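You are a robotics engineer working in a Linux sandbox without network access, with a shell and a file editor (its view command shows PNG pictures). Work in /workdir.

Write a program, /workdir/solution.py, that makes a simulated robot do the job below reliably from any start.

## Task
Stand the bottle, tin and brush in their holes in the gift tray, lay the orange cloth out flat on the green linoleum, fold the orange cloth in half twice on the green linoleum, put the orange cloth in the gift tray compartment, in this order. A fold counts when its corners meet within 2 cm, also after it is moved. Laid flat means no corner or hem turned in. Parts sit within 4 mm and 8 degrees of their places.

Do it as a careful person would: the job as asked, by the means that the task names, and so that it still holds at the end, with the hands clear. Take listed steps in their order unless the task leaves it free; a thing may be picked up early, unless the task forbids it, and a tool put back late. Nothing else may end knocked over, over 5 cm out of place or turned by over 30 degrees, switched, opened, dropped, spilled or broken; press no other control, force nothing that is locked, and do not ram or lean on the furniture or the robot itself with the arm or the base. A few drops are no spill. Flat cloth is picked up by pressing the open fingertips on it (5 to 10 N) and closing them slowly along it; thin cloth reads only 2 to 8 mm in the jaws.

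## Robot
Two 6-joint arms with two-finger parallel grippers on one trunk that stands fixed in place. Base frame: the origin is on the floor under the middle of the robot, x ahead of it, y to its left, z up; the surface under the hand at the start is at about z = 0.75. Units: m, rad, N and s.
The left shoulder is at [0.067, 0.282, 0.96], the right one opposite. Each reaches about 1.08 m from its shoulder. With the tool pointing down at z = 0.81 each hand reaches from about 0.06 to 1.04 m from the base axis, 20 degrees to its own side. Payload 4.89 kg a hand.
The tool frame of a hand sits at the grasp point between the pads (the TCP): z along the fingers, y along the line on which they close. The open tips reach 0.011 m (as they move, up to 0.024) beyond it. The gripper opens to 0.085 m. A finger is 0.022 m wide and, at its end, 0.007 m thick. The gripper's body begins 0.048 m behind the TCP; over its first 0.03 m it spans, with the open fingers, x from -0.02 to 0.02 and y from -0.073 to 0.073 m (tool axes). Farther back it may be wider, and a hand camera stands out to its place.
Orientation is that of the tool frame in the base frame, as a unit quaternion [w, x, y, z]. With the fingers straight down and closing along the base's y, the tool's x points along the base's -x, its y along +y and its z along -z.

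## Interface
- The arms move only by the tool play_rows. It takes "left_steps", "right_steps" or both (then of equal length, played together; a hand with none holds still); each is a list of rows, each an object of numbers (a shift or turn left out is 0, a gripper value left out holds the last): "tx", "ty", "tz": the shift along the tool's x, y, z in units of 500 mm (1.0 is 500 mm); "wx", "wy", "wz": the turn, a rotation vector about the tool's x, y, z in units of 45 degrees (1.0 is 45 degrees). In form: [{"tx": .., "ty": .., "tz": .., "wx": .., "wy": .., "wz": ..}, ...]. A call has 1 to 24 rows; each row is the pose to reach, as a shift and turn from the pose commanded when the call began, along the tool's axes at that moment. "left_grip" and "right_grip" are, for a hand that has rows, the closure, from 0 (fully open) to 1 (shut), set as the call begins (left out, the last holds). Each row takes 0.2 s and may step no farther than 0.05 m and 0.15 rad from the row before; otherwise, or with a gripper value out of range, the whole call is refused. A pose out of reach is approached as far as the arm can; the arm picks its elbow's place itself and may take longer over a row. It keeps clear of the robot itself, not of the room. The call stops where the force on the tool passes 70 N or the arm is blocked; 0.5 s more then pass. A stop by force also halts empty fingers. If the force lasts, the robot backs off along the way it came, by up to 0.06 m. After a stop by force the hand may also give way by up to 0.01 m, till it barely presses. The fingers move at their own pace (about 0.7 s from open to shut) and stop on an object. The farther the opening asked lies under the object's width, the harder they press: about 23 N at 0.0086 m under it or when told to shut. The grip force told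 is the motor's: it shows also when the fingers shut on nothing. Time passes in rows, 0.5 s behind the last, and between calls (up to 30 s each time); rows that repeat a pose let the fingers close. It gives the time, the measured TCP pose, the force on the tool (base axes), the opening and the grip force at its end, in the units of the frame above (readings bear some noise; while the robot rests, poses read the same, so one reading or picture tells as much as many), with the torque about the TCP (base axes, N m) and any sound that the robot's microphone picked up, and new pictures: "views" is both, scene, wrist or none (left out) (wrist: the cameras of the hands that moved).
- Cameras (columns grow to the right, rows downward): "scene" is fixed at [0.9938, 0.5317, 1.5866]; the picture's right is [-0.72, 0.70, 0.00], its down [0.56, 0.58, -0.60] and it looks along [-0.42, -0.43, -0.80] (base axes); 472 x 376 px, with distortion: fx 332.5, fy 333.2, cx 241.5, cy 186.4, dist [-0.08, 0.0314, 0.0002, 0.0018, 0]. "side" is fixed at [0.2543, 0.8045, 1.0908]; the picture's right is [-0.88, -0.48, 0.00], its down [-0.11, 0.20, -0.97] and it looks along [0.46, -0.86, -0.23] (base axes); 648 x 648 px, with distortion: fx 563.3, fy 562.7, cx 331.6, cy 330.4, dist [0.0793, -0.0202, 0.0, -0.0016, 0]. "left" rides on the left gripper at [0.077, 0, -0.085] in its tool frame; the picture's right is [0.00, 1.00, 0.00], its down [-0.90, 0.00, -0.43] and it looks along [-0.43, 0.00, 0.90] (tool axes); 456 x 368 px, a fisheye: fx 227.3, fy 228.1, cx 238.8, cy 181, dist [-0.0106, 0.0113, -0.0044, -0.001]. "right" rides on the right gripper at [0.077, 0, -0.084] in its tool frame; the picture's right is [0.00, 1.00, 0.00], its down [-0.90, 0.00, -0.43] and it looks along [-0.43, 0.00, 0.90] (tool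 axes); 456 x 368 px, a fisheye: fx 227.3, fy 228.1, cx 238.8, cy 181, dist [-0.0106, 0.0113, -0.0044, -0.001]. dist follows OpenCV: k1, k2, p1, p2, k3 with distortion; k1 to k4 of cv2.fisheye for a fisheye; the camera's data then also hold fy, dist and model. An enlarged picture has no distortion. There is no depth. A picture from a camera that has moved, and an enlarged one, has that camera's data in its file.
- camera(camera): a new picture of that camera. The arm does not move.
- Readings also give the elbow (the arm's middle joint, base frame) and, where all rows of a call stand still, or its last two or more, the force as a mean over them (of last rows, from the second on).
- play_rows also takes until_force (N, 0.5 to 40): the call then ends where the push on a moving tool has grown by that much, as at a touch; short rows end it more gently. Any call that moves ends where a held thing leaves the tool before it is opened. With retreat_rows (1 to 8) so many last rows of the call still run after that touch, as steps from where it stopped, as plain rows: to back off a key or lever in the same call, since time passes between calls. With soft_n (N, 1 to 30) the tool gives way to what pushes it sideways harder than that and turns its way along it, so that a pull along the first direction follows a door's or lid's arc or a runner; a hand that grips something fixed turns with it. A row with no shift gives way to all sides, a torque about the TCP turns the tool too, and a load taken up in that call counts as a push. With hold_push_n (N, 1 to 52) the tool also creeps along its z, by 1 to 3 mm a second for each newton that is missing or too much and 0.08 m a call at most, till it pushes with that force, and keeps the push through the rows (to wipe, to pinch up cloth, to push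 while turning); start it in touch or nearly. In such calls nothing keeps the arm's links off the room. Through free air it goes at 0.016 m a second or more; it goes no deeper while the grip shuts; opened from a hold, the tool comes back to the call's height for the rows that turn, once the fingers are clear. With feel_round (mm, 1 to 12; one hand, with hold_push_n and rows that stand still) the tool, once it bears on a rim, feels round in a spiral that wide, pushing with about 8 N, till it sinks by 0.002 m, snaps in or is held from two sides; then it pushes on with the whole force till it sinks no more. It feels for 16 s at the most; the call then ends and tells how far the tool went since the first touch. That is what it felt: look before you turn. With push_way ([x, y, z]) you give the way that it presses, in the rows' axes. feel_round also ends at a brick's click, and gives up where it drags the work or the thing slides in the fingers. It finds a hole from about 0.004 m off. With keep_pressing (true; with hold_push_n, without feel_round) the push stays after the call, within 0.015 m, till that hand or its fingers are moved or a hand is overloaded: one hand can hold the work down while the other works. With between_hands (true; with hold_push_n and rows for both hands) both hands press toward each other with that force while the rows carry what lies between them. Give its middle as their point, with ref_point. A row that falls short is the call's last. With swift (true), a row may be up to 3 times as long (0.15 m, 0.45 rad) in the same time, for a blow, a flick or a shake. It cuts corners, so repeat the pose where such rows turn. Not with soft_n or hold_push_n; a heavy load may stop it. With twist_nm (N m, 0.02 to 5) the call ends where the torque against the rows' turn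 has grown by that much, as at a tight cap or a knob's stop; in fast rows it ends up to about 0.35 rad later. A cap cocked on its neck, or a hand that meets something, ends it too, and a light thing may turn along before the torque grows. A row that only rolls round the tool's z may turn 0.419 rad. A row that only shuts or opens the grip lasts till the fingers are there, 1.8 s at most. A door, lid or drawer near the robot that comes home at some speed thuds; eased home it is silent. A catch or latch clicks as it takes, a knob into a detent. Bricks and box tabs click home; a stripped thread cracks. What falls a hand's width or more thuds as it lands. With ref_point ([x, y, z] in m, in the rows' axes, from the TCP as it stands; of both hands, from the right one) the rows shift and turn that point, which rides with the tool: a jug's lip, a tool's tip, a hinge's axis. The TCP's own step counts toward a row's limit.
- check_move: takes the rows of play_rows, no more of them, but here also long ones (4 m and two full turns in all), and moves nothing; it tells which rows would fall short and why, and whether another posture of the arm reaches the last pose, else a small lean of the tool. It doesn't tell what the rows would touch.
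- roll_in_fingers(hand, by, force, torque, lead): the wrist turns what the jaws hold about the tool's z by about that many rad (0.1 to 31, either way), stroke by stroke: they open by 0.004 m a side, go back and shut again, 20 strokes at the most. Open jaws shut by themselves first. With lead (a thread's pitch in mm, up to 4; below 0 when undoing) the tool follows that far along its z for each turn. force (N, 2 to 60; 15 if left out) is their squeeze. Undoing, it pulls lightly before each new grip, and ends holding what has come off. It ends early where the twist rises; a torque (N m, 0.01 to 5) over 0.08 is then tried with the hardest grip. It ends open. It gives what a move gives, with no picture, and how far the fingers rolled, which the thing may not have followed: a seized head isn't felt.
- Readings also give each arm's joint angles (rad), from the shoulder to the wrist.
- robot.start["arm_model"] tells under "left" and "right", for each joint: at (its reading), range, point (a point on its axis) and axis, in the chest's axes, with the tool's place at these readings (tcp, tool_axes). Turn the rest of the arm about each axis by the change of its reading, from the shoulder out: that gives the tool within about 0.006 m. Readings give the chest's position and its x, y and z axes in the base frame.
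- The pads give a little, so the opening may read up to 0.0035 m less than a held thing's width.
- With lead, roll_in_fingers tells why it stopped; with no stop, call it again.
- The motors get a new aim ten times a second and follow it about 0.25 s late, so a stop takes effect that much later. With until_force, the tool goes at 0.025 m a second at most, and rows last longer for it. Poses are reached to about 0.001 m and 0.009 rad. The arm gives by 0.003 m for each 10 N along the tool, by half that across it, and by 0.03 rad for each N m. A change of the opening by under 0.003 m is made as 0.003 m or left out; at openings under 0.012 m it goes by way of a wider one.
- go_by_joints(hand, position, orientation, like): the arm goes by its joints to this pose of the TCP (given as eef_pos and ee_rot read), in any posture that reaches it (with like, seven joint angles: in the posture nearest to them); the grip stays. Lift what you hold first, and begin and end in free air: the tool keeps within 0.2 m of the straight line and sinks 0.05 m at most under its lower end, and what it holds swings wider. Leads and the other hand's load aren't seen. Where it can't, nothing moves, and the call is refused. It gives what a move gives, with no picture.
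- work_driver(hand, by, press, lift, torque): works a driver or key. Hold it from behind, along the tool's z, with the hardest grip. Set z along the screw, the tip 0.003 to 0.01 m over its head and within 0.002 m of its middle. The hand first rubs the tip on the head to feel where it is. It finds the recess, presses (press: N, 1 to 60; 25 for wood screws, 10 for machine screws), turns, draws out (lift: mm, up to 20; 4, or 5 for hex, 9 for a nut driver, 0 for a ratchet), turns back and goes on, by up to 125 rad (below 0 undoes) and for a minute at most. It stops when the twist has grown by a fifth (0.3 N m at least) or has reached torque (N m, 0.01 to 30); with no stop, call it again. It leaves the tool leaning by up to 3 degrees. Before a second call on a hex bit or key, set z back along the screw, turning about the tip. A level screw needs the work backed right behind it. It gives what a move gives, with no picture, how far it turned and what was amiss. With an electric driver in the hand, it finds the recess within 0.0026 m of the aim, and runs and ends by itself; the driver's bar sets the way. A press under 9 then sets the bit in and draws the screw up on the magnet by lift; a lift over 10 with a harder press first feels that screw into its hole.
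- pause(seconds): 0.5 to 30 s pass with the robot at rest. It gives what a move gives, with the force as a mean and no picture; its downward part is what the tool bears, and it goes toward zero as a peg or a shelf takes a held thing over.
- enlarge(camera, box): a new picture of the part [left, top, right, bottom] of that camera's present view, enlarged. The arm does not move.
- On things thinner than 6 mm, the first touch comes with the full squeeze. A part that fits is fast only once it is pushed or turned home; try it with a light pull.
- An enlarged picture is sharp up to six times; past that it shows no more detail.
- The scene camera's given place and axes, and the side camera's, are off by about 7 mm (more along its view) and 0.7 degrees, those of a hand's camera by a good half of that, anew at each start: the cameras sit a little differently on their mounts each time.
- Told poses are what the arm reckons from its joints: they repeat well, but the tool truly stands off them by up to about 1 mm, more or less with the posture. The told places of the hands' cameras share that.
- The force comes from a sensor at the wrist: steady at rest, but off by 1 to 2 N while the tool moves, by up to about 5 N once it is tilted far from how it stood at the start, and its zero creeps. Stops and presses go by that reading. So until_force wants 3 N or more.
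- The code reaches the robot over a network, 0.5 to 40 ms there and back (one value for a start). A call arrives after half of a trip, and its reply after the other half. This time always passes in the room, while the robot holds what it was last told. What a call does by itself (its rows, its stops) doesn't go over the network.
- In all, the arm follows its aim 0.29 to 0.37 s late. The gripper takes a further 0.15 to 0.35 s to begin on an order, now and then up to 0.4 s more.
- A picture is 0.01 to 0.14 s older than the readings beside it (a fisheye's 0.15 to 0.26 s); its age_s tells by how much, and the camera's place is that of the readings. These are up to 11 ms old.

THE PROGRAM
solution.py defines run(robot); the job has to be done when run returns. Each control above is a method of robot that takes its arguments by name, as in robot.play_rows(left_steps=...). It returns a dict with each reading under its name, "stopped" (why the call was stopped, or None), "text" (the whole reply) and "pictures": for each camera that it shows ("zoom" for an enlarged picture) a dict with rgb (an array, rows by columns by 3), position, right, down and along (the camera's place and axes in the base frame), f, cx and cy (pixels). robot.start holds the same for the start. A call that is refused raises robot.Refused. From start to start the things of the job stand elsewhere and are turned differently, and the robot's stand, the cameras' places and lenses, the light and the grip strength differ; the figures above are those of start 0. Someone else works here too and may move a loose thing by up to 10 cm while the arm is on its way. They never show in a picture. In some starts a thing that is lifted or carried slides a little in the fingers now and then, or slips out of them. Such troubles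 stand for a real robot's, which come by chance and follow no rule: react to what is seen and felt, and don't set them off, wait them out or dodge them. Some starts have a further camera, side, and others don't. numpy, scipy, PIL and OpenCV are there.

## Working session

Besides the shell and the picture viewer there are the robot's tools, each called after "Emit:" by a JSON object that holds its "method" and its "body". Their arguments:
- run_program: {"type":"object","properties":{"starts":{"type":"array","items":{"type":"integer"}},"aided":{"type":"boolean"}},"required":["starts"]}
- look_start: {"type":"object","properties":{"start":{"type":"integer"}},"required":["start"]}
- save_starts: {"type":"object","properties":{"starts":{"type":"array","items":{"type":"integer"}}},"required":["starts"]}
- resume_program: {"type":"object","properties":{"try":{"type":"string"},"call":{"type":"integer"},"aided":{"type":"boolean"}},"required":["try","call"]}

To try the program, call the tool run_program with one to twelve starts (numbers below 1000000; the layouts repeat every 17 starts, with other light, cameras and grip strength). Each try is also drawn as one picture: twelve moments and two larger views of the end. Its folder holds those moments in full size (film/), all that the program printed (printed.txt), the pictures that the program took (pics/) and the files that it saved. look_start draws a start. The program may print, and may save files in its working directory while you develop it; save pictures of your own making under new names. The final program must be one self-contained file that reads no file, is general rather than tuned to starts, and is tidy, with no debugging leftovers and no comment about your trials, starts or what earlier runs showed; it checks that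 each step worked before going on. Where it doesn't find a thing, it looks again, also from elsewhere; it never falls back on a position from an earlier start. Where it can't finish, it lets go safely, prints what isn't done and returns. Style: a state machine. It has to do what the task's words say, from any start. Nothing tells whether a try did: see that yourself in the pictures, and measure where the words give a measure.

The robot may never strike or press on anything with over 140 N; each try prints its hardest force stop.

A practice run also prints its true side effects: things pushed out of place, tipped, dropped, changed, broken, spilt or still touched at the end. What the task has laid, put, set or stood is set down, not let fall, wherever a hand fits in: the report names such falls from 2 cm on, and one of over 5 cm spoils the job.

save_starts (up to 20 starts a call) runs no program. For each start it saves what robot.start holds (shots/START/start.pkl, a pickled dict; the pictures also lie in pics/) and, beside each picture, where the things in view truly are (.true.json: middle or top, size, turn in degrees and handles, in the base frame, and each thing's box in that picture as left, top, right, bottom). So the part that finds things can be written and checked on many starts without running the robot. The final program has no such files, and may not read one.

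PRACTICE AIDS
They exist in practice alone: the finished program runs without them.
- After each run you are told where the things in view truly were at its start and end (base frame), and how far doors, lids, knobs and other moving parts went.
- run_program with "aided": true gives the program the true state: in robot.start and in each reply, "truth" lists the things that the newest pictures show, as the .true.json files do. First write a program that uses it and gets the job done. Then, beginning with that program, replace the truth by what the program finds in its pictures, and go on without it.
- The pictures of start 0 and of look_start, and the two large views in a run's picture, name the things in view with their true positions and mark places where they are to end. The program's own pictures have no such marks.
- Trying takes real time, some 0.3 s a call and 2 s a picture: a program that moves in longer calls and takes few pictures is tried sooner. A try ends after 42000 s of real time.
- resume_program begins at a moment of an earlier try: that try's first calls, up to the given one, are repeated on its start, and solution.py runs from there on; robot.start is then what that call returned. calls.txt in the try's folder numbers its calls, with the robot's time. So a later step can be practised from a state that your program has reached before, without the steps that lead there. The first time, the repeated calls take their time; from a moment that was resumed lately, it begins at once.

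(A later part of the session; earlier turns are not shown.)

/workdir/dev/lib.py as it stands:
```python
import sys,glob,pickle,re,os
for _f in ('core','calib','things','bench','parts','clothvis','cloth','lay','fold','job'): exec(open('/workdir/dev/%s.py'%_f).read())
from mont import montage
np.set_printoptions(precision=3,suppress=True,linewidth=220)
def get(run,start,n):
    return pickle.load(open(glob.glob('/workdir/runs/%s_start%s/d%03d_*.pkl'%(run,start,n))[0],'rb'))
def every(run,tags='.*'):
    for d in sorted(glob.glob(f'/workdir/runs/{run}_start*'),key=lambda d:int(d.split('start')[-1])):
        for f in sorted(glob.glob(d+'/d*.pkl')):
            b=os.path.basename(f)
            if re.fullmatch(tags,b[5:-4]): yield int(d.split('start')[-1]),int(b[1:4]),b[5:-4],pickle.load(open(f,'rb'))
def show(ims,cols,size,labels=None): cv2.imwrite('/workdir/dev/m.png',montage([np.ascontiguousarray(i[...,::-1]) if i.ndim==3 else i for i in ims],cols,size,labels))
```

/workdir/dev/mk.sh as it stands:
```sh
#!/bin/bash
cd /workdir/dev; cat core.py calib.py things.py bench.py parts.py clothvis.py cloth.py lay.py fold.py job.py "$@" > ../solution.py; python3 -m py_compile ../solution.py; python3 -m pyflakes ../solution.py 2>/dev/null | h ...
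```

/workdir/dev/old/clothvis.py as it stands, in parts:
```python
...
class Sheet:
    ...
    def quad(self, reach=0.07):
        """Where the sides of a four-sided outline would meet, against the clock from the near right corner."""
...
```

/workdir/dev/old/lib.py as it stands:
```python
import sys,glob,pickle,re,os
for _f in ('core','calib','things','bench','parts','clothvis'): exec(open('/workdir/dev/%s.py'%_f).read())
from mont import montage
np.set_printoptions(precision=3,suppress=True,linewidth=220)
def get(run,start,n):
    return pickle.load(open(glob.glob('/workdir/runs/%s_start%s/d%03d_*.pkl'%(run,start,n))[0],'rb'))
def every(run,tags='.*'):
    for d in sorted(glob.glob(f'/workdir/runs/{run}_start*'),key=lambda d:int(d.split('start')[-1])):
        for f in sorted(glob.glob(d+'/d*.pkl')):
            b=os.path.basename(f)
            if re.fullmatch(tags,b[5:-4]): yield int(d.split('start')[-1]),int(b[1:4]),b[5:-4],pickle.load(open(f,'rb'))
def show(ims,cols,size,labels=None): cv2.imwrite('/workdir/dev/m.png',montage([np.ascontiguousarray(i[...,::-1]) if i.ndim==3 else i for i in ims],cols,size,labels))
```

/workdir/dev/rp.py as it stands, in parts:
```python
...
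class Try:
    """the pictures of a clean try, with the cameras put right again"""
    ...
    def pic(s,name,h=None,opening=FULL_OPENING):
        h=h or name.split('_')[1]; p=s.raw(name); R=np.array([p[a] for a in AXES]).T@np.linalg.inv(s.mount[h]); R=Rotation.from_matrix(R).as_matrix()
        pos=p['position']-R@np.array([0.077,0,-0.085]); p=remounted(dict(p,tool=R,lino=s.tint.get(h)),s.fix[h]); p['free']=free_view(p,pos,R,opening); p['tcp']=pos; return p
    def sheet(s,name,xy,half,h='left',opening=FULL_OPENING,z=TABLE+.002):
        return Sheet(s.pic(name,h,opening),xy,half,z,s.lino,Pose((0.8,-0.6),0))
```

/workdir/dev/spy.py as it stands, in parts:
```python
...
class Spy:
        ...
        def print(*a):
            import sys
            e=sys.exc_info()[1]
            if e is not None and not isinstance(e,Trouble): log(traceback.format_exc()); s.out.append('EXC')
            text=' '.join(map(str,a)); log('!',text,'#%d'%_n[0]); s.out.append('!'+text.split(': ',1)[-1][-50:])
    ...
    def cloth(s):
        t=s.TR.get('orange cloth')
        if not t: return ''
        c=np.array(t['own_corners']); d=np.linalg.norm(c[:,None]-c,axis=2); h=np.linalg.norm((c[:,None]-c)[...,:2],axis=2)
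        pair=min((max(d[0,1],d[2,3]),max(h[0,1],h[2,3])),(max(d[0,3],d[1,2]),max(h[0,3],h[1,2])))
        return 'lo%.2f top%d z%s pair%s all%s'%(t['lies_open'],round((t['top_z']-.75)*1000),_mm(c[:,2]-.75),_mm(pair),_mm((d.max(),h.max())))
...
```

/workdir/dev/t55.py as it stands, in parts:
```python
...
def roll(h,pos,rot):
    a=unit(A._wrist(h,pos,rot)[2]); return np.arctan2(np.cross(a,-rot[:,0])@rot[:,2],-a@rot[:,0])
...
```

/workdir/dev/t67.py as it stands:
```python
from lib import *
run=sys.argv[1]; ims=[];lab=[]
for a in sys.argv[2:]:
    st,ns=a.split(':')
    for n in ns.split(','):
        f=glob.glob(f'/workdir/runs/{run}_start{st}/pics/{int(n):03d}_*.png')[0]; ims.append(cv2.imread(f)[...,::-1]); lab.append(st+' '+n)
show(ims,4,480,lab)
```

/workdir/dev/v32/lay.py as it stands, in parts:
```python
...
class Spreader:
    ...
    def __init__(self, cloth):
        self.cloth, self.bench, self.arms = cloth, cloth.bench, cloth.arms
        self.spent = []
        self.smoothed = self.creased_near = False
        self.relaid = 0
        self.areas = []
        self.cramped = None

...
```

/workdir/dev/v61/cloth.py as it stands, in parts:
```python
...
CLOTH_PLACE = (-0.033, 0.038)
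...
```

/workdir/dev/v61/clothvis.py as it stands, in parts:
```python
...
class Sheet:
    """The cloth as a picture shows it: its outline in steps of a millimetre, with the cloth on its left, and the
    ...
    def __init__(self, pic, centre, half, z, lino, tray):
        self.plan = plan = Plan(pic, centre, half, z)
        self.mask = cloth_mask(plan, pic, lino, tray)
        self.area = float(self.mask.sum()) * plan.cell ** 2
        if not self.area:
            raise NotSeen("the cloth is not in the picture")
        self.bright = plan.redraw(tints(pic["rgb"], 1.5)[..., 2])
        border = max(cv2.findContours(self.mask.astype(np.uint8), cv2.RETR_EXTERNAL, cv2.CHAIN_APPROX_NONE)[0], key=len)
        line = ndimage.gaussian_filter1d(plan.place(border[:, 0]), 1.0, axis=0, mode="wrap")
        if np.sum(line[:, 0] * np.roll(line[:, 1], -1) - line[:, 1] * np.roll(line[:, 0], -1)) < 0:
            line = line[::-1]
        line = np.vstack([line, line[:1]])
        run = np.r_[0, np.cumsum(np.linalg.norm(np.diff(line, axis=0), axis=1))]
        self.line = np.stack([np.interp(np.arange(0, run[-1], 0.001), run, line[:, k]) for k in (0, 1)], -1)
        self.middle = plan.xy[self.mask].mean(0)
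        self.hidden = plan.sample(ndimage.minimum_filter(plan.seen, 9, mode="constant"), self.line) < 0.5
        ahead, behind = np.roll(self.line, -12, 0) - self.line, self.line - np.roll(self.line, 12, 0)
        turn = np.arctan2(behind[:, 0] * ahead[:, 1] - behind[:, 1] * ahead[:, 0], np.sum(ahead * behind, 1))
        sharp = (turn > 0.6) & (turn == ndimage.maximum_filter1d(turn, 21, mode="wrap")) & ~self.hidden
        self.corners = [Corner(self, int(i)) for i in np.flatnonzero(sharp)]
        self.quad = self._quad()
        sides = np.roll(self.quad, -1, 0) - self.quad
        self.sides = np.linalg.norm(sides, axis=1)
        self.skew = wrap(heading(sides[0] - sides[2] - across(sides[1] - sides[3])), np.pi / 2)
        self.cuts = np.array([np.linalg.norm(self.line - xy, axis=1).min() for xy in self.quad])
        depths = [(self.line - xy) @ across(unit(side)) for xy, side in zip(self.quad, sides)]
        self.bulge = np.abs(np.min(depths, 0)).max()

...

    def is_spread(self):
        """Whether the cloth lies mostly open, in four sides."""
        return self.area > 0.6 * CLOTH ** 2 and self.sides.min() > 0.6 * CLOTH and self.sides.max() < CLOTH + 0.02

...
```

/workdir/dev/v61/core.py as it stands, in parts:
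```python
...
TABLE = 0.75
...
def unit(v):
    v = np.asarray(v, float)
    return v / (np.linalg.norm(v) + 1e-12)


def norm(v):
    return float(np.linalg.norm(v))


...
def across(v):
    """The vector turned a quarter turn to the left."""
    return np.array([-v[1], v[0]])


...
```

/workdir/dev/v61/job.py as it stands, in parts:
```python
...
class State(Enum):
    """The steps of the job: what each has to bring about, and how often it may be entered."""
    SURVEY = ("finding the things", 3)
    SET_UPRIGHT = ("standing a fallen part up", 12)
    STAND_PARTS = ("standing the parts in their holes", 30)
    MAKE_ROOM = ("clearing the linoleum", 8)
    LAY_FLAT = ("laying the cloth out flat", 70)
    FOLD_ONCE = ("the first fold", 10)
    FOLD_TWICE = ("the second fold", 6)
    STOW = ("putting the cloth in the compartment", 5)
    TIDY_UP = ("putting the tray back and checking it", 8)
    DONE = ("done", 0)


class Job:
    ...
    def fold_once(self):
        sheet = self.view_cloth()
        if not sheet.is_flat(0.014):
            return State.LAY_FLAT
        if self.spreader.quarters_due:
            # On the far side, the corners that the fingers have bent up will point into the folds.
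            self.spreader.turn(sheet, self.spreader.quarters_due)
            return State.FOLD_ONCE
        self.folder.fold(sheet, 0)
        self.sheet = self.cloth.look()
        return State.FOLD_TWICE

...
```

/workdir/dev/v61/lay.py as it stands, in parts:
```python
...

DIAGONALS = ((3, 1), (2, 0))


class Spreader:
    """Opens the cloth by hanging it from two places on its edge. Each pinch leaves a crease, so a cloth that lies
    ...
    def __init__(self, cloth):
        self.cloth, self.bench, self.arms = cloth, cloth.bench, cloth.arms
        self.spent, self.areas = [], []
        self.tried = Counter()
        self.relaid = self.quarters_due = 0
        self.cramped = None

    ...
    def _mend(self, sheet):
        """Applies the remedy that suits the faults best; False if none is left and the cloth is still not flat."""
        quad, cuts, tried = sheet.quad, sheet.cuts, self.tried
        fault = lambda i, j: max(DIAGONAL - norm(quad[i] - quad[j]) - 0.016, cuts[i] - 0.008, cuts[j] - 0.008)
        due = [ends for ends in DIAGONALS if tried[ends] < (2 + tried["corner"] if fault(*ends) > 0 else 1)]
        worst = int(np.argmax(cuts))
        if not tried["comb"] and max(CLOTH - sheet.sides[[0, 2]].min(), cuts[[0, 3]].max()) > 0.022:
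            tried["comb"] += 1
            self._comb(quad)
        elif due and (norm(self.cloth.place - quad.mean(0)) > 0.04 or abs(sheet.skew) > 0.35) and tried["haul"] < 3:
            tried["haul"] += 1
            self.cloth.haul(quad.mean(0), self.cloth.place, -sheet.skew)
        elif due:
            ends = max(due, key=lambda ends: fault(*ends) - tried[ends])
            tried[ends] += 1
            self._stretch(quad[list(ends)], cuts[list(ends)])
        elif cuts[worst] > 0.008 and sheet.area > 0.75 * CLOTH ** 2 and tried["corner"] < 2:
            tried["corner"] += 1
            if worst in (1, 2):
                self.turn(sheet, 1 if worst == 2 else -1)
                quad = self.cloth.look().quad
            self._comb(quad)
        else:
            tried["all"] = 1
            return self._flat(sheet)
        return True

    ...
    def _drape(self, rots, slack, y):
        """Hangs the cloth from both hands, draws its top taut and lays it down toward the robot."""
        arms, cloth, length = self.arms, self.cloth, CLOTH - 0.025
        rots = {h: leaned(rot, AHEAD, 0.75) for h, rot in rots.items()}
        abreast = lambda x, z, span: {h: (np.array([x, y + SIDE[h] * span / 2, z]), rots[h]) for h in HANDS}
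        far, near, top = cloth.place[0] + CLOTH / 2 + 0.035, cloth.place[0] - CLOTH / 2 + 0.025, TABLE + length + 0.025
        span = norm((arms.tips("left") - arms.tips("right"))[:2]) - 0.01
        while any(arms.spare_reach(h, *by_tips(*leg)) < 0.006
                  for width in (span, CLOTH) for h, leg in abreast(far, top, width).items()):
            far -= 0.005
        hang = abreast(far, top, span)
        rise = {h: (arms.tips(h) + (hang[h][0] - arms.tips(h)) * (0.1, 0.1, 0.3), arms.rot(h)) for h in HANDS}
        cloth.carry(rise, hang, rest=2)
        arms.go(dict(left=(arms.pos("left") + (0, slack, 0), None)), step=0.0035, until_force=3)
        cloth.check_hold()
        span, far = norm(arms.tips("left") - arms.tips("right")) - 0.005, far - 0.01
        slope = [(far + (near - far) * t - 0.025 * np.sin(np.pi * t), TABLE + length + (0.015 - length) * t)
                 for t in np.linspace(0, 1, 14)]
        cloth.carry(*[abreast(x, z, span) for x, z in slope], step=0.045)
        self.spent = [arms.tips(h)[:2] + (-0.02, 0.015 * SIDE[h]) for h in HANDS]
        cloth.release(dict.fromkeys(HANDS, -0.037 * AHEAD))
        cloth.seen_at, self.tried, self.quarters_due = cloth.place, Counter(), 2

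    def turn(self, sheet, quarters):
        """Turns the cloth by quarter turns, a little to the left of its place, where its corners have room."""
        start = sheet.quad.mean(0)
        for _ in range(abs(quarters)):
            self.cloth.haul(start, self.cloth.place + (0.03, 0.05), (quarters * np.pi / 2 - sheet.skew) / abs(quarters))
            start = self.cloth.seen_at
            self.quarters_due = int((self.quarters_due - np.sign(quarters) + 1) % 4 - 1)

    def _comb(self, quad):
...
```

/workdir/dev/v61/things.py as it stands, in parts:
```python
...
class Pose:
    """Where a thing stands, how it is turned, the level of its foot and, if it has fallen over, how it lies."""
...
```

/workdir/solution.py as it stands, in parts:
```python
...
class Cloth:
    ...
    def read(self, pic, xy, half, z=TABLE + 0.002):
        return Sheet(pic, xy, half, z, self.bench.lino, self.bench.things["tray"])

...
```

View /workdir/dev/m.png

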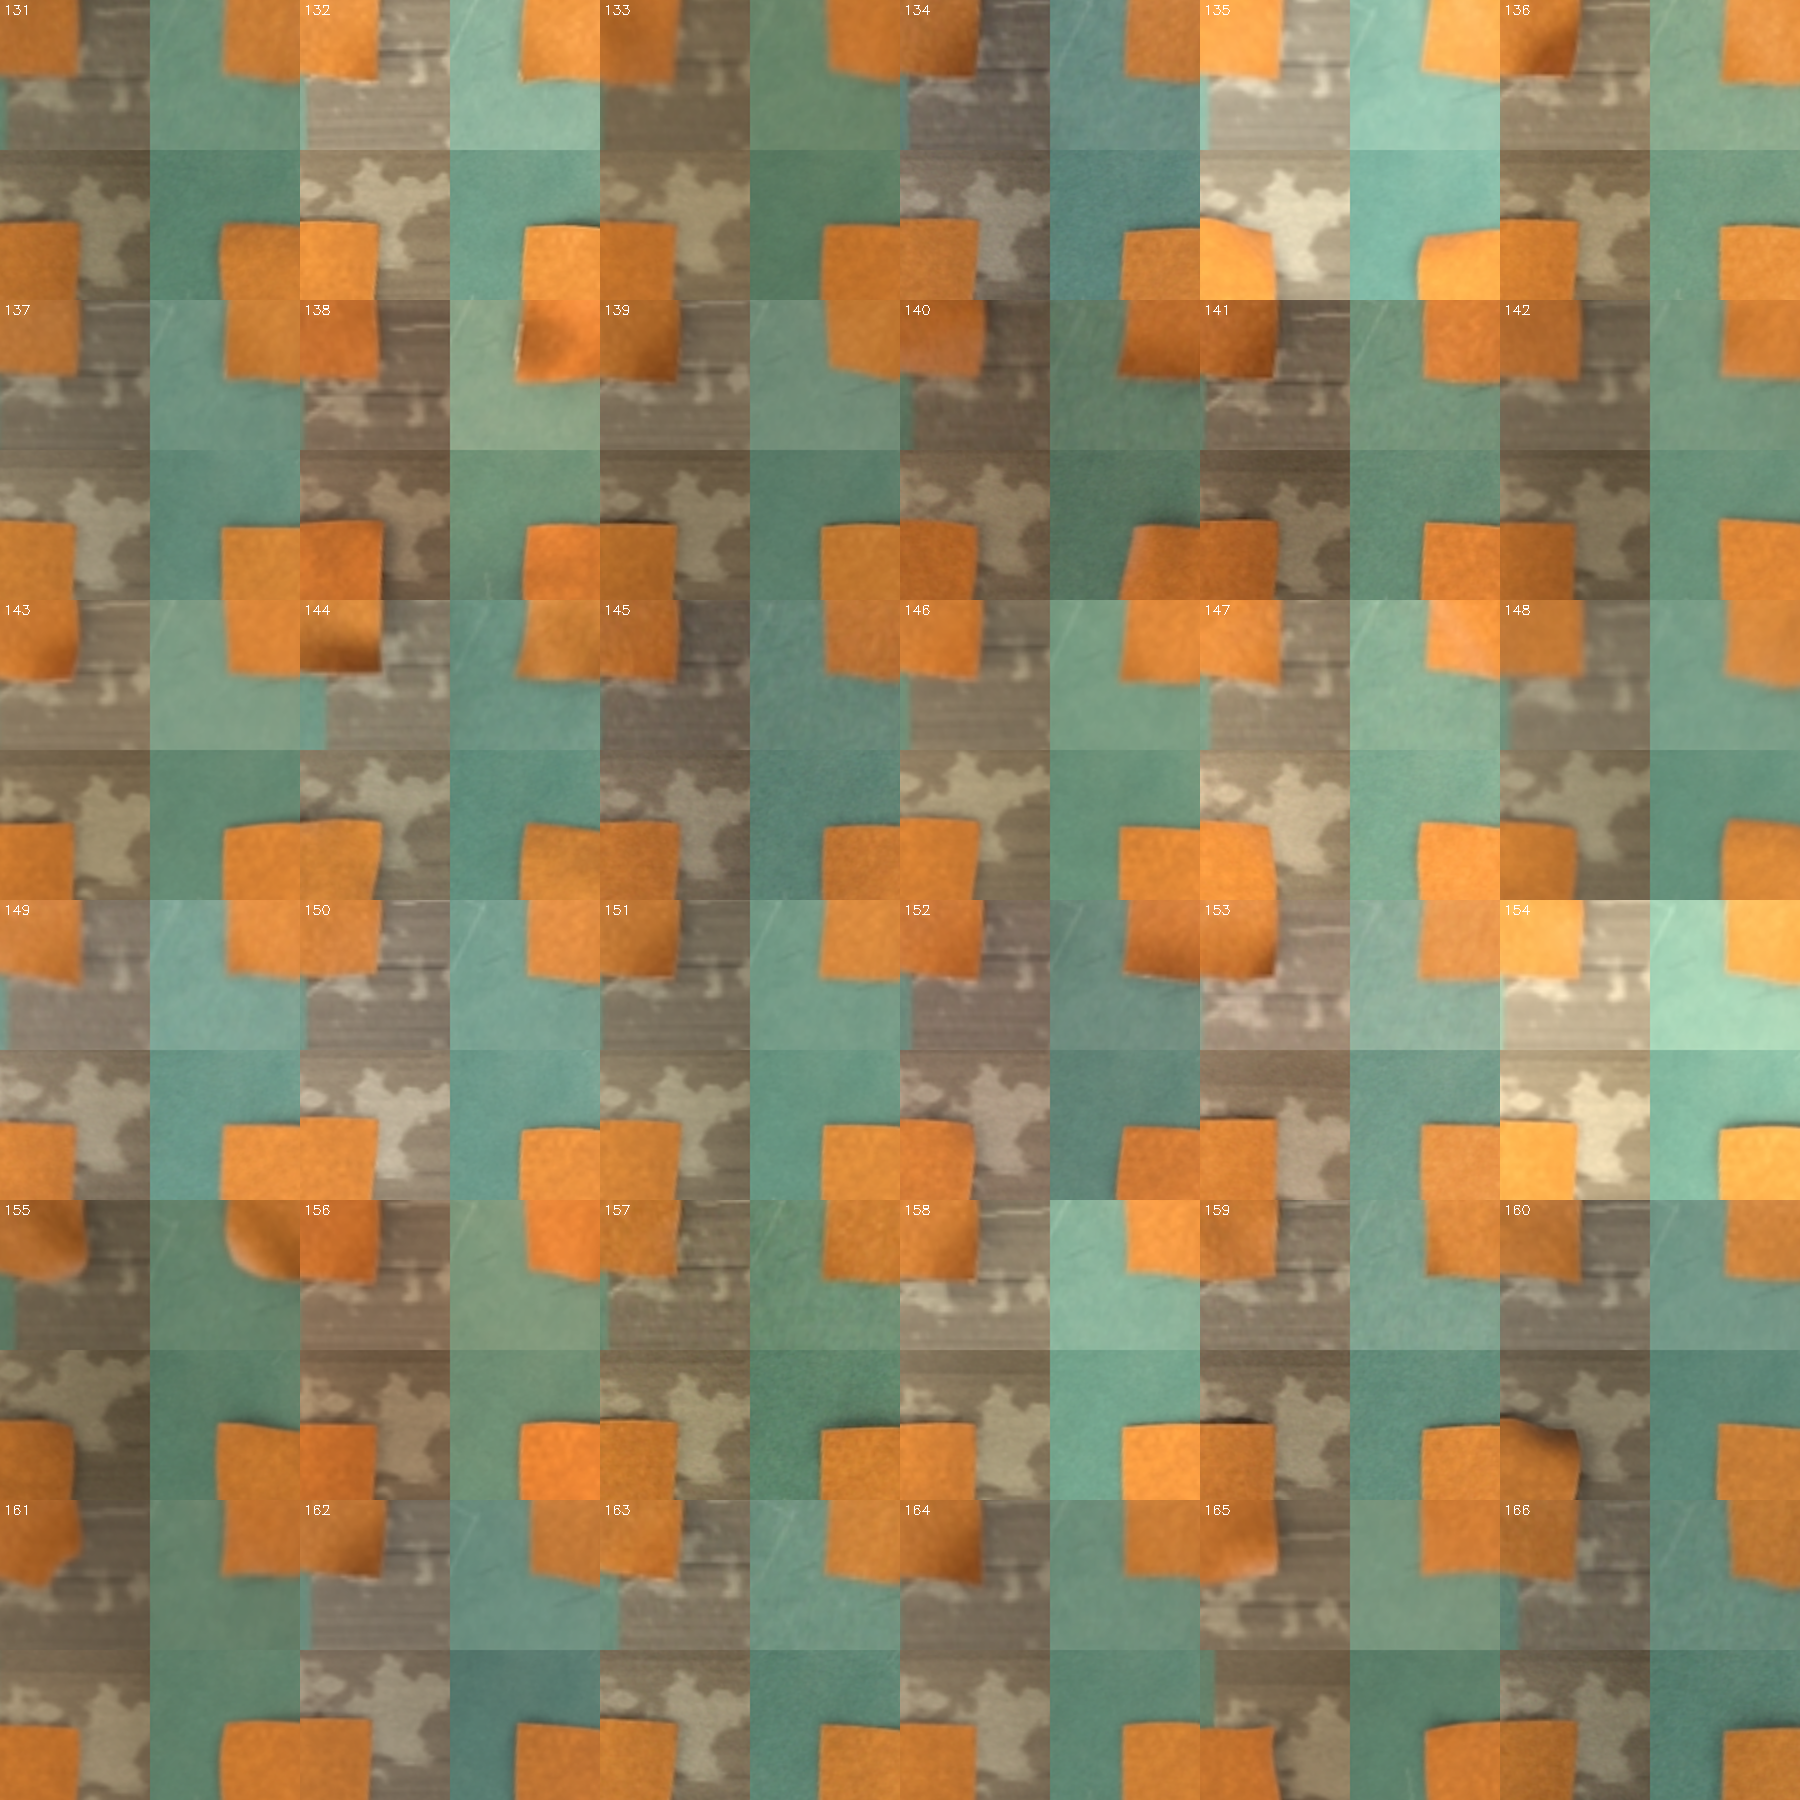

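```bash
cd /workdir/dev; export PYTHONPATH=$PYTHONPATH:/workdir/dev:/workdir; sed -i 's/show(ims,4,480,lab)/show(ims,int(os.environ.get("C",4)),int(os.environ.get("S",480)),lab)/' t67.py; C=5 S=380 python3 t67.py 061 155:130,159,170,196,198,207,218,229 161:169,197,207,218,229,240,251 165:497,521,532,541,551,563,573,582,591,601
```

```text
(no output)
```

View /workdir/dev/m.png

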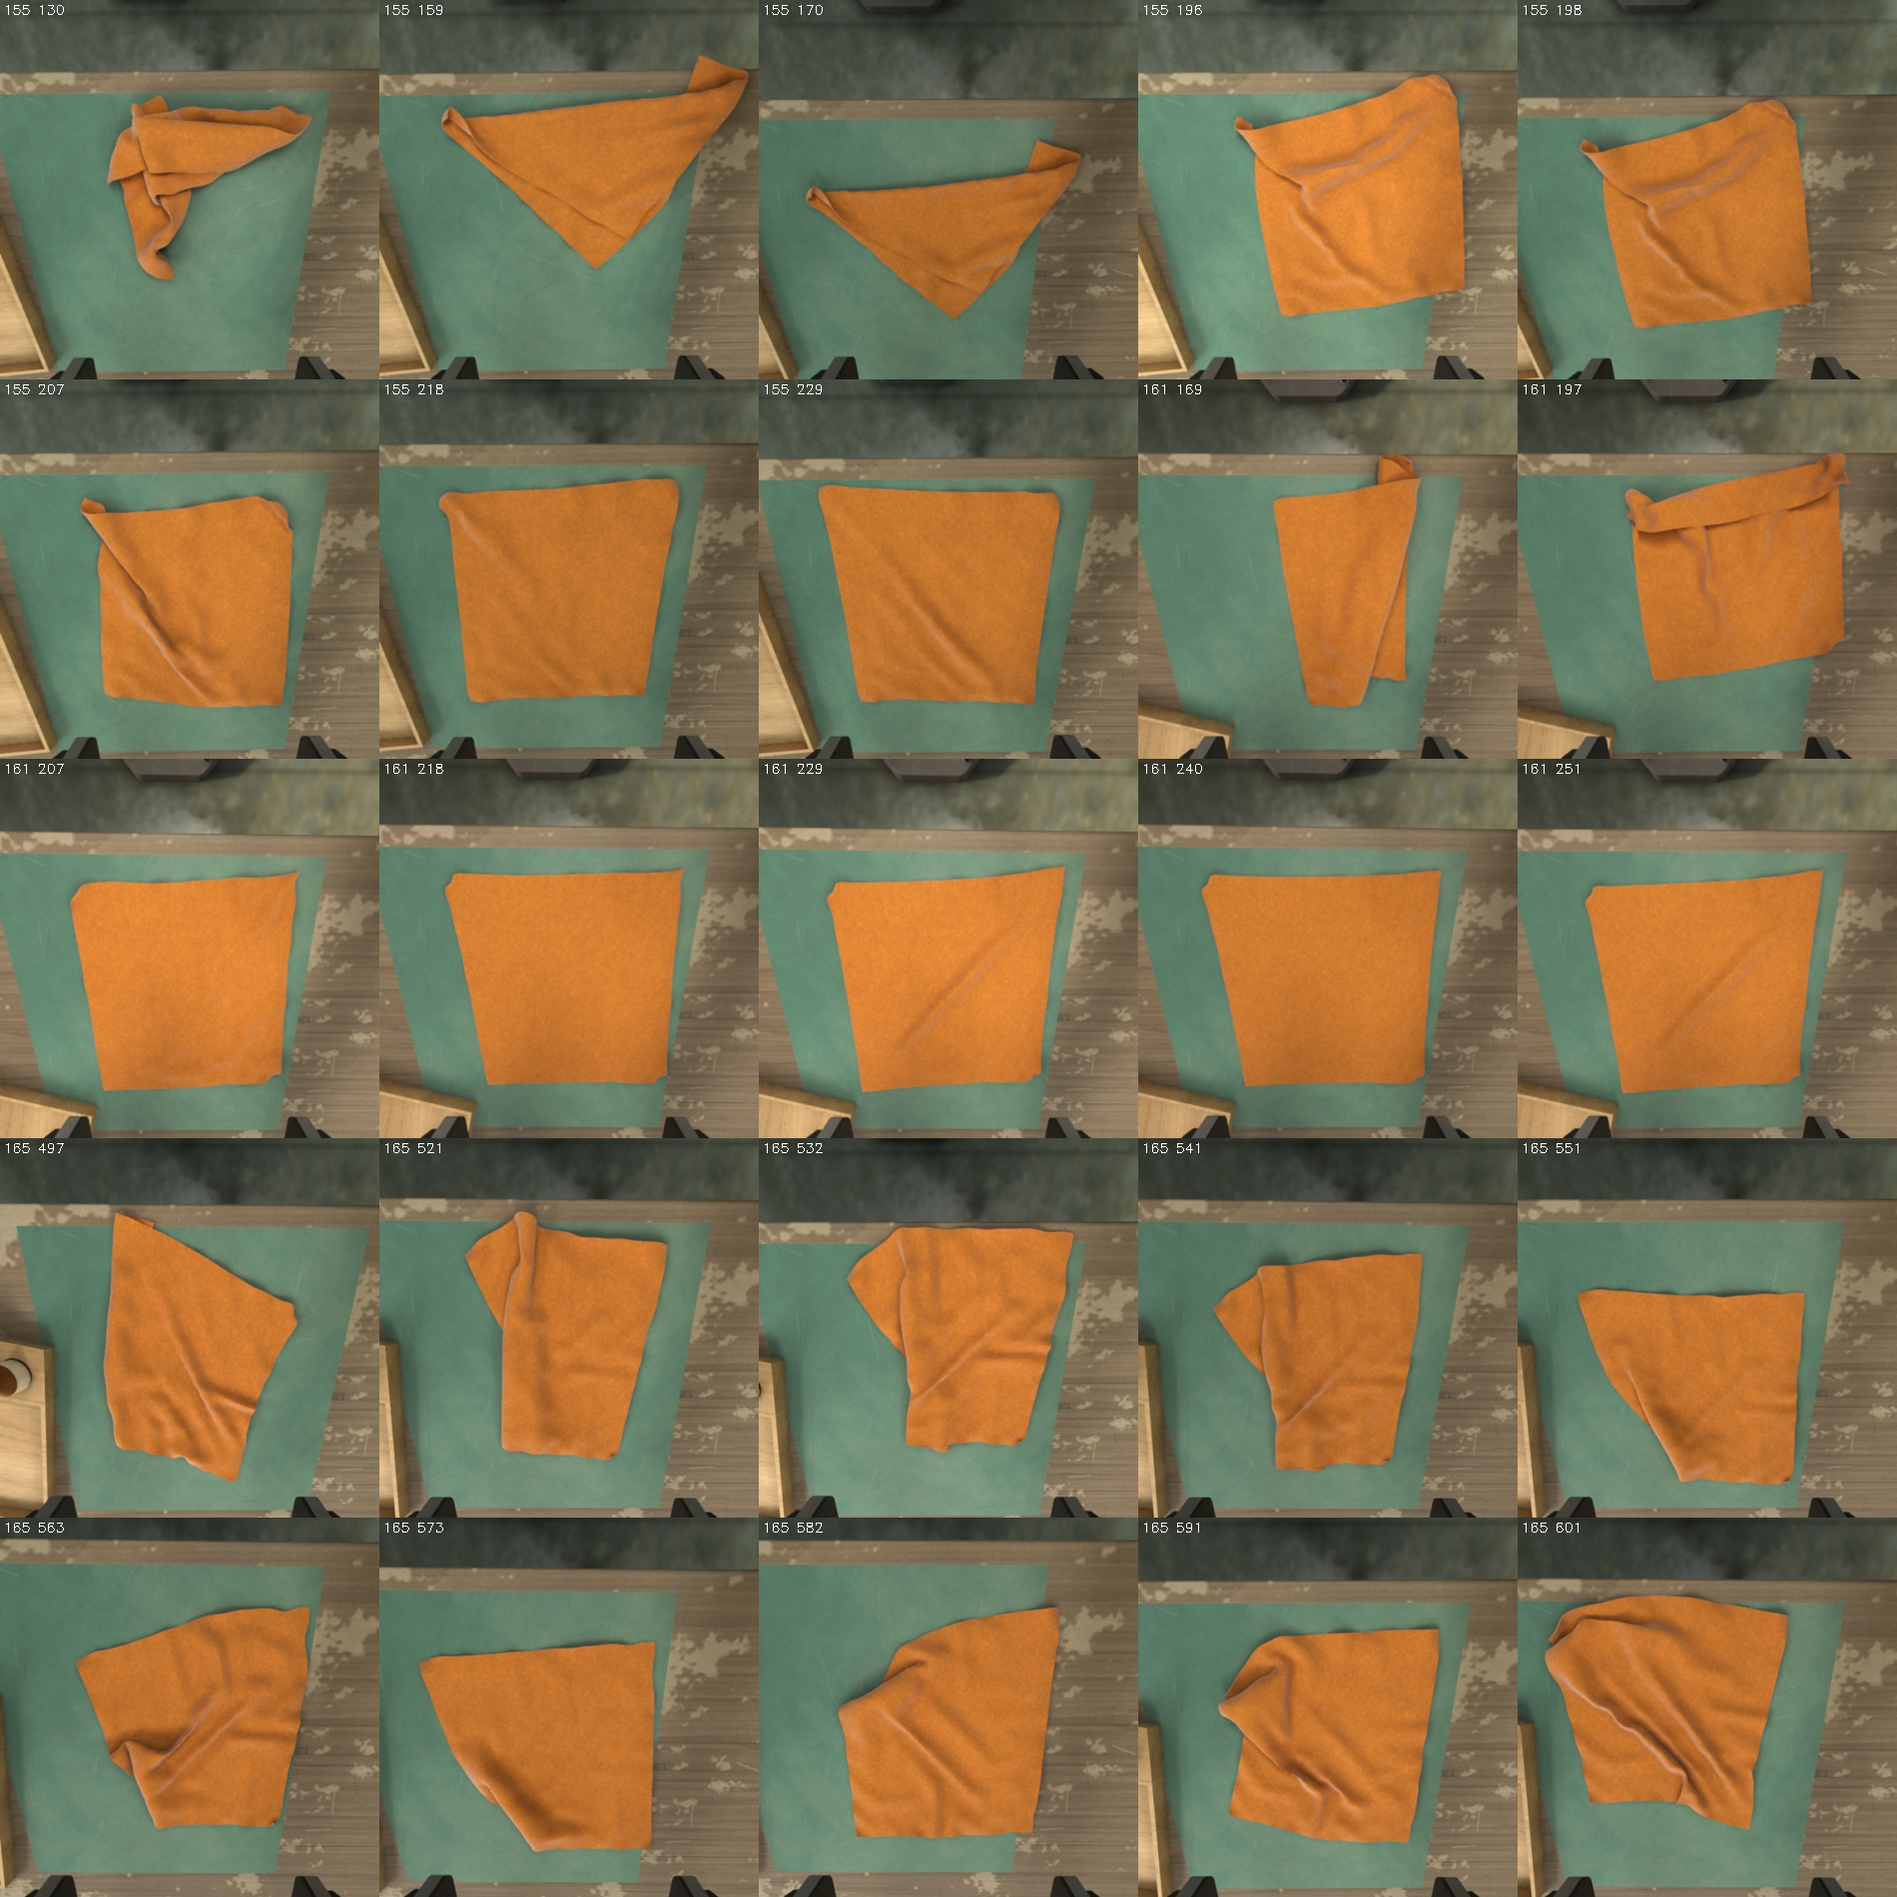

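```bash
cd /workdir/dev; export PYTHONPATH=$PYTHONPATH:/workdir/dev:/workdir; cat > t69.py <<'E'
from rp import *
from multiprocessing import Pool
def tipdata(s):
    out=[]; mid=s.quad.mean(0)
    for q in s.quad:
        u=unit(q-mid); d=(s.line-q)@u; near=np.linalg.norm(s.line-q,axis=1)<0.04
        top=d[near].max() if near.any() else -0.04
        i=np.flatnonzero(near)[np.argmax(d[near])] if near.any() else 0
        w=[np.ptp(s.line[near&(d>top-k)]@across(u)) if near.any() else 0 for k in (0.003,)]
        out.append((-top*1e3,w[0]*1e3))
    return np.array(out)
def one(d):
    run,st=os.path.basename(d).split('_start')
    try:
        T=Try(run,st); F=T.files
        ks=[i for i in range(12+4,len(F)-1) if F[i].endswith('left') and F[i+1].endswith('right') and i>20]
        k=ks[-2]; z=TABLE+.002; got=[]
        for name in [f for f in F[:k] if f.endswith('zoom')][::-1]:
            p=T.pic(name,'left'); xy=T.lino+CLOTH_PLACE
            s=Sheet(p,xy,0.24,z,T.lino,Pose((0.8,-0.6),0))
            if s.line[:,0].min()>T.lino[0]-0.207: got.append((name,s,p))
            if len(got)==2: break
        txt=st; 
        for name,s,p in got[::-1]:
            t=tipdata(s); txt+=' | %s short %s wide %s'%(name[:3],' '.join('%4.1f'%v for v in t[:,0]),' '.join('%2.0f'%v for v in t[:,1]))
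        return txt
    except Exception as e: return '%s %r'%(st,e)
for r in Pool(8).map(one,sorted(sum([glob.glob(f'/workdir/runs/{r}_start*') for r in sys.argv[1:]],[]))): print(r)
E
timeout 550 python3 t69.py 038 047 057 061
```

```text
119 | 187 short  8.7 -1.2  0.1 -0.4 wide 13  9  8  7 | 203 short -0.1 -0.0  4.8  0.3 wide  7  8 10  8
120 | 235 short -1.3  3.8 -0.4  2.5 wide  8 10  8  6 | 252 short  0.9  1.3  0.7  2.6 wide  8  6 10  9
121 | 222 short  0.7  0.2  5.8  2.9 wide  8  8  9 11 | 238 short  5.4  0.7 -0.8  0.2 wide 11  9  9  8
122 | 210 short  3.4  0.8  2.4  4.4 wide 11 10 10 10 | 226 short  2.0  4.0  0.2  0.9 wide  9  9  8  9
123 | 172 short  0.9  1.2 -0.4  3.8 wide 10  8 10  9 | 187 short  0.5  4.5  1.2  1.4 wide  9 10  8  8
124 | 252 short  6.9  0.7  0.7  1.1 wide 12 10  8  8 | 268 short  0.2  2.2  3.8  0.3 wide  8 10  9  9
125 | 183 short  2.4  0.1 -0.4  0.3 wide  8 10  8  7 | 200 short  0.5  0.2  4.8 -0.2 wide  9  7  8  8
126 | 201 short  4.4 -0.6  1.6 -0.7 wide 11  9  9  9 | 217 short  1.7  0.4  1.0 -0.1 wide  8  9  9  9
127 | 224 short  0.3  3.2  2.4  3.7 wide  9  9  9  9 | 238 short  1.7  4.8 -1.1  3.3 wide  9 10  8  9
128 | 202 short  3.2 -0.6  0.9  0.3 wide 10  9  8  7 | 218 short  1.2  0.8  0.5  0.3 wide  8  9  9  8
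129 | 199 short  6.4 -1.1  1.6  0.1 wide 15 10  9 10 | 217 short  2.4  0.0  3.2 -0.0 wide  9  9 11  9
130 | 357 short -0.4 -0.7 -3.1  1.6 wide  9  8  7  8 | 372 short -3.0  2.4  0.4 -0.4 wide  7 10  7  8
131 | 173 short  0.4 -0.4  1.0  0.8 wide  7  8 11  8 | 189 short  0.3  1.7  1.4 -0.3 wide  9  9  8  8
132 | 175 short  1.3 -0.3  1.7 -0.6 wide  8  9  9  9 | 191 short  2.2 -1.0 -0.0  0.3 wide 10  8  8  8
133 | 185 short -0.5  1.6  1.5  3.9 wide  7 10  9 10 | 201 short  1.7  4.5  1.1  1.8 wide 10  9  9  8
134 | 174 short  4.1 -1.1  3.6  0.4 wide 10  8 10  9 | 190 short  3.3  1.2  1.0 -0.9 wide  9  8  9  7
135 | 246 short -0.5  5.7  5.1  1.1 wide  8 10 11  9 | 261 short  5.0  2.3  0.3  5.5 wide 12  9  7 10
136 | 184 short  6.5 -0.6  0.7 -0.4 wide 12 10  8  8 | 201 short  0.7 -1.3  2.3 -0.2 wide  9  7  9  8
137 | 202 short  1.0  1.7  0.9  1.6 wide  9 10  8 10 | 218 short  1.0  1.3  1.9  1.4 wide  8  9  8  8
138 | 389 short -2.6  0.2 -1.8  2.0 wide  8  9  8  9 | 398 short  2.3 -2.7  0.5 -1.7 wide  9  7  8  9
139 | 201 short  2.9  0.5  1.1  5.0 wide 10  9  9 10 | 217 short  0.9  5.4 -0.6  1.2 wide  9 10  8  9
140 | 232 short  0.3  0.7  4.2 -0.4 wide 10  9 13  7 | 248 short  4.7 -0.8  0.8  1.6 wide 11  8  9  9
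141 | 177 short  4.6 -0.9  0.5  0.6 wide 11  9  8  9 | 193 short  0.7  0.6  1.7 -0.6 wide  9  8  8  8
142 | 273 short -0.9  1.7 -1.8  0.9 wide  9  8  9  8 | 289 short -1.8  0.7 -0.1  1.4 wide  7  8  9  8
143 | 172 short  5.2  1.6  2.8  3.6 wide 14  8 10  8 | 188 short  2.4  3.5  1.7  1.7 wide 10  9 11  7
144 | 411 short  2.1 -2.5  2.2 -2.6 wide  9  9 10  7 | 426 short  1.2 -1.4  1.9 -1.2 wide 10  8  8  9
145 | 187 short  3.6 -1.3  1.0  1.8 wide 10  9  8  8 | 202 short  1.7  2.5  0.1  0.3 wide  9  8  9 10
146 | 185 short  3.7 -1.9  0.9 -1.3 wide 10  8  9  9 | 201 short  0.6 -1.5  0.5 -0.8 wide  9  8  8  8
147 | 343 short -1.3  4.7 -0.4  2.2 wide  8 11  8  7 | 358 short -0.4  4.2 -1.8  3.8 wide  9  9  8  9
148 | 248 short  2.3 -0.1  2.5  0.3 wide  8  9 11  9 | 257 short  0.8  2.1  0.1  2.7 wide  9  8  8 11
149 | 169 short -1.8  1.4  1.2  3.8 wide  7  9 10 10 | 185 short  0.9  3.1 -2.0  1.5 wide  8  9  7  9
150 | 175 short  1.6 -0.5  1.8  1.4 wide  8  9  9  9 | 191 short  1.8  2.3  2.3 -0.8 wide 10 10  8  7
151 | 217 short  4.4 -1.3  0.3 -0.6 wide 11  9  8  7 | 233 short  1.0 -0.3  1.2 -0.3 wide  9 10  8  9
152 | 260 short  3.0  2.1  1.6  2.4 wide 10 13 10  8 | 275 short  1.3  1.7 -0.0  2.5 wide  8  8  9 10
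153 | 209 short  2.6 -0.6  0.2 -1.4 wide 12  9  9  9 | 225 short  0.5 -0.6  2.5 -0.8 wide  8  8 10  8
154 | 210 short  0.4  0.9  1.0  3.0 wide  8  9  7  8 | 227 short  1.5  3.3  1.1  1.3 wide  9  8  8  8
155 | 229 short  0.2  3.5 -1.9  7.1 wide 13 12  9 17 | 245 short -1.1  8.3  2.3  2.9 wide  9 22 16 12
156 | 186 short  3.4  1.1  0.2  4.2 wide 10  8 10  8 | 202 short  0.2  4.2  0.1  1.4 wide  9  8  8  8
157 | 186 short  0.3 -0.5  0.1 -1.1 wide  8 10  9  7 | 202 short  1.8 -0.5  1.4 -0.0 wide  9  8  8  8
158 | 171 short  2.8  2.0  1.1  3.3 wide  9 10  8  8 | 187 short  1.2  3.3  0.8  1.1 wide  8  9 10  9
159 | 178 short  0.9  1.3  1.7  2.5 wide  9  9 10  9 | 195 short  1.7  2.0  1.6  1.1 wide  8  8  8  8
160 | 332 short -1.2  3.0 -0.4  0.9 wide  7 11  8  9 | 347 short -0.5  1.4 -1.7  3.3 wide  7  9  7 10
161 | 278 short  0.7  5.2  1.1  1.6 wide  9 26 10  9 | 287 short  0.9  0.9  5.9  1.7 wide 11  7 26  8
162 | 177 short  2.2  1.4 -2.5  4.0 wide 10  8  8  9 | 193 short -1.4  4.0  0.2  1.7 wide  9 10  8  8
163 | 229 short  3.6 -0.8 -0.1  1.6 wide 10  8  8  8 | 245 short -0.0  2.1  1.2  0.5 wide  9  8  9  8
164 | 262 short  2.0 -2.4  1.8  0.5 wide  9  7  9  8 | 271 short  0.9  1.6 -2.3  1.8 wide 10  9  7  7
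165 | 622 short  1.4  1.7  1.2  1.5 wide  6  8  7 10 | 631 short  2.8  1.1  4.4  2.6 wide  9  7 11  7
166 | 137 short  1.5 -0.3  1.1  3.6 wide  9  9  8  9 | 155 short  3.1  3.1  1.3  0.1 wide  9  9  7  9
```

```bash
cd /workdir/dev; export PYTHONPATH=$PYTHONPATH:/workdir/dev:/workdir; grep -n "def unit" -A4 core.py; grep -n "quarters_due\|\.cuts" *.py | grep -E "^(lay|job|fold|cloth|clothvis)\.py"; python3 - <<'E'
s=open('clothvis.py').read()
s=s.replace('''        self.cuts = np.array([np.linalg.norm(self.line - xy, axis=1).min() for xy in self.quad])
''','''        self.bluntness = np.array([self._tip_width(xy) for xy in self.quad])
        self.cuts = np.maximum([np.linalg.norm(self.line - xy, axis=1).min() for xy in self.quad], 0.4 * self.bluntness)
''')
s=s.replace('''    def is_spread(self):''','''    def _tip_width(self, corner):
        """How wide the cloth is just short of its tip at a corner; a tip that is curled under looks blunt."""
        out = unit(corner - self.quad.mean(0))
        near = self.line[np.argsort(np.linalg.norm(self.line - corner, axis=1))[:80]]
        return np.ptp(near[near @ out > max(near @ out) - 0.003] @ across(out))

    def is_spread(self):''')
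open('clothvis.py','w').write(s)
s=open('lay.py').read()
s=s.replace('''DIAGONALS = ((3, 1), (2, 0))
''','''DIAGONALS = ((3, 1), (2, 0))
BENT_UP, CURLED_UNDER = -1, 3  # How ill such a corner suits the outside of the folded cloth.
''')
s=s.replace('''        self.relaid = self.quarters_due = 0
''','''        self.relaid = 0
        self.curls = np.zeros(4)
''')
s=s.replace('''            tried["corner"] += 1
''','''            tried["corner"] += 1
            self.curls[worst] = CURLED_UNDER
''')
s=s.replace('''        cloth.seen_at, self.tried, self.quarters_due = cloth.place, Counter(), 2
''','''        cloth.seen_at, self.tried, self.curls = cloth.place, Counter(), np.array([BENT_UP, 0, 0, BENT_UP])

    def turn_due(self, sheet):
        """The quarter turns to make before folding. The far corners end up outermost, the left one on top: there one
        that the fingers have bent up points into the folds, while one that is curled under would stand off."""
        self.curls[1:3] = np.where(sheet.bluntness[1:3] > 0.0135, CURLED_UNDER, self.curls[1:3])
        return min((0, 1, -1, 2), key=lambda quarters: np.roll(self.curls, quarters) @ (0, 1, 2, 0))
''')
s=s.replace('''            self.quarters_due = int((self.quarters_due - np.sign(quarters) + 1) % 4 - 1)
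''','''            self.curls = np.roll(self.curls, np.sign(quarters))
''')
open('lay.py','w').write(s)
s=open('job.py').read()
s=s.replace('''        if self.spreader.quarters_due:
            # On the far side, the corners that the fingers have bent up will point into the folds.
            self.spreader.turn(sheet, self.spreader.quarters_due)
''','''        quarters = self.spreader.turn_due(sheet)
        if quarters:
            self.spreader.turn(sheet, quarters)
''')
s=s.replace('FOLD_ONCE = ("the first fold", 10)','FOLD_ONCE = ("the first fold", 14)')
open('job.py','w').write(s)
E
./mk.sh; awk 'length>120' ../solution.py; grep -n quarters_due ../solution.py
cat > t70.py <<'E'
from rp import *
from multiprocessing import Pool
def one(d):
    run,st=os.path.basename(d).split('_start')
    try:
        T=Try(run,st); F=T.files
        ks=[i for i in range(12+4,len(F)-1) if F[i].endswith('left') and F[i+1].endswith('right') and i>20]
        k=ks[-2]; z=TABLE+.002; got=[]
        for name in [f for f in F[:k] if f.endswith('zoom')][::-1]:
            p=T.pic(name,'left'); xy=T.lino+CLOTH_PLACE
            s=Sheet(p,xy,0.24,z,T.lino,Pose((0.8,-0.6),0))
            if s.line[:,0].min()>T.lino[0]-0.207: got.append((name,s))
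            if len(got)==2: break
        S=Spreader.__new__(Spreader); S.curls=np.array([BENT_UP,0,0,BENT_UP]); txt=st
        for name,s in got[::-1]:
            q=S.turn_due(s); S.curls=np.roll(S.curls,q)
            txt+=' | cut %4.1f blunt %s turn %d'%(s.cuts.max()*1e3,(s.bluntness*1e3).round().astype(int),q)
        return txt
    except Exception as e: return '%s %r'%(st,e)
for r in Pool(8).map(one,sorted(sum([glob.glob(f'/workdir/runs/{r}_start*') for r in sys.argv[1:]],[]))): print(r)
E
timeout 500 python3 t70.py 047 057 061
```

```text
23:def unit(v):
24-    v = np.asarray(v, float)
25-    return v / (np.linalg.norm(v) + 1e-12)
26-
27-
clothvis.py:78:        self.cuts = np.array([np.linalg.norm(self.line - xy, axis=1).min() for xy in self.quad])
clothvis.py:121:        straight = max(self.cuts.max(), self.bulge) < 0.0065 + play / 2
job.py:136:        if self.spreader.quarters_due:
job.py:138:            self.spreader.turn(sheet, self.spreader.quarters_due)
lay.py:16:        self.relaid = self.quarters_due = 0
lay.py:45:            quad, lost = sheet.quad, 1.4 * np.maximum(0, sheet.cuts - 0.008)
lay.py:50:        quad, cuts, tried = sheet.quad, sheet.cuts, self.tried
lay.py:167:        cloth.seen_at, self.tried, self.quarters_due = cloth.place, Counter(), 2
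lay.py:175:            self.quarters_due = int((self.quarters_due - np.sign(quarters) + 1) % 4 - 1)
131 | cut  4.2 blunt [ 7  8 11  8] turn 2 | cut  3.8 blunt [9 9 8 8] turn 0
132 | cut  3.7 blunt [8 9 9 9] turn 2 | cut  4.0 blunt [10  8  8  8] turn 0
133 | cut  4.2 blunt [ 7 10  9 10] turn 2 | cut  4.5 blunt [10  9  9  8] turn 0
134 | cut  4.3 blunt [10  8 10  9] turn 2 | cut  3.7 blunt [9 8 9 7] turn 0
135 | cut  5.8 blunt [ 8 10 11  9] turn 2 | cut  5.6 blunt [12  9  7 10] turn 0
136 | cut  6.7 blunt [12 10  8  8] turn 2 | cut  3.6 blunt [9 7 9 8] turn 0
137 | cut  4.0 blunt [ 9 10  8 10] turn 2 | cut  3.8 blunt [8 9 8 8] turn 0
138 | cut  3.8 blunt [8 9 8 9] turn 2 | cut  3.7 blunt [9 7 8 9] turn 0
139 | cut  5.2 blunt [10  9  9 10] turn 2 | cut  5.5 blunt [ 9 10  8  9] turn 0
140 | cut  5.5 blunt [10  9 13  7] turn 2 | cut  5.3 blunt [11  8  9  9] turn 0
141 | cut  4.6 blunt [11  9  8  9] turn 2 | cut  3.6 blunt [9 8 8 8] turn 0
142 | cut  3.8 blunt [9 8 9 8] turn 2 | cut  3.7 blunt [7 8 9 8] turn 0
143 | cut  5.9 blunt [14  8 10  8] turn 2 | cut  4.6 blunt [10  9 11  7] turn 0
144 | cut  4.2 blunt [ 9  9 10  7] turn 2 | cut  3.8 blunt [10  8  8  9] turn 0
145 | cut  4.1 blunt [10  9  8  8] turn 2 | cut  4.0 blunt [ 9  8  9 10] turn 0
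146 | cut  4.1 blunt [10  8  9  9] turn 2 | cut  3.7 blunt [9 8 8 8] turn 0
147 | cut  4.7 blunt [ 8 11  8  7] turn 2 | cut  4.3 blunt [9 9 8 9] turn 0
148 | cut  4.2 blunt [ 8  9 11  9] turn 2 | cut  4.2 blunt [ 9  8  8 11] turn 0
149 | cut  4.1 blunt [ 7  9 10 10] turn 2 | cut  3.6 blunt [8 9 7 9] turn 0
150 | cut  3.8 blunt [8 9 9 9] turn 2 | cut  4.1 blunt [10 10  8  7] turn 0
151 | cut  4.6 blunt [11  9  8  7] turn 2 | cut  4.0 blunt [ 9 10  8  9] turn 0
152 | cut  5.0 blunt [10 13 10  8] turn 2 | cut  4.1 blunt [ 8  8  9 10] turn 0
153 | cut  4.6 blunt [12  9  9  9] turn 2 | cut  4.1 blunt [ 8  8 10  8] turn 0
154 | cut  3.6 blunt [8 9 7 8] turn 2 | cut  3.6 blunt [9 8 8 8] turn 0
155 | cut  7.1 blunt [13 12  9 17] turn 2 | cut  8.8 blunt [ 9 22 16 12] turn 2
156 | cut  4.2 blunt [10  8 10  8] turn 2 | cut  4.3 blunt [9 8 8 8] turn 0
157 | cut  3.9 blunt [ 8 10  9  7] turn 2 | cut  3.8 blunt [9 8 8 8] turn 0
158 | cut  4.1 blunt [ 9 10  8  8] turn 2 | cut  4.0 blunt [ 8  9 10  9] turn 0
159 | cut  4.2 blunt [ 9  9 10  9] turn 2 | cut  3.4 blunt [8 8 8 8] turn 0
160 | cut  4.4 blunt [ 7 11  8  9] turn 2 | cut  4.2 blunt [ 7  9  7 10] turn 0
161 | cut 10.6 blunt [ 9 26 10  9] turn 2 | cut 10.4 blunt [11  7 26  8] turn 1
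162 | cut  4.1 blunt [10  8  8  9] turn 2 | cut  4.1 blunt [ 9 10  8  8] turn 0
163 | cut  3.9 blunt [10  8  8  8] turn 2 | cut  3.7 blunt [9 8 9 8] turn 0
164 | cut  3.6 blunt [9 7 9 8] turn 2 | cut  3.9 blunt [10  9  7  7] turn 0
165 | cut  3.8 blunt [ 6  8  7 10] turn 2 | cut  5.0 blunt [ 9  7 11  7] turn 0
166 | cut  3.8 blunt [9 9 8 9] turn 2 | cut  3.6 blunt [9 9 7 9] turn 0
```

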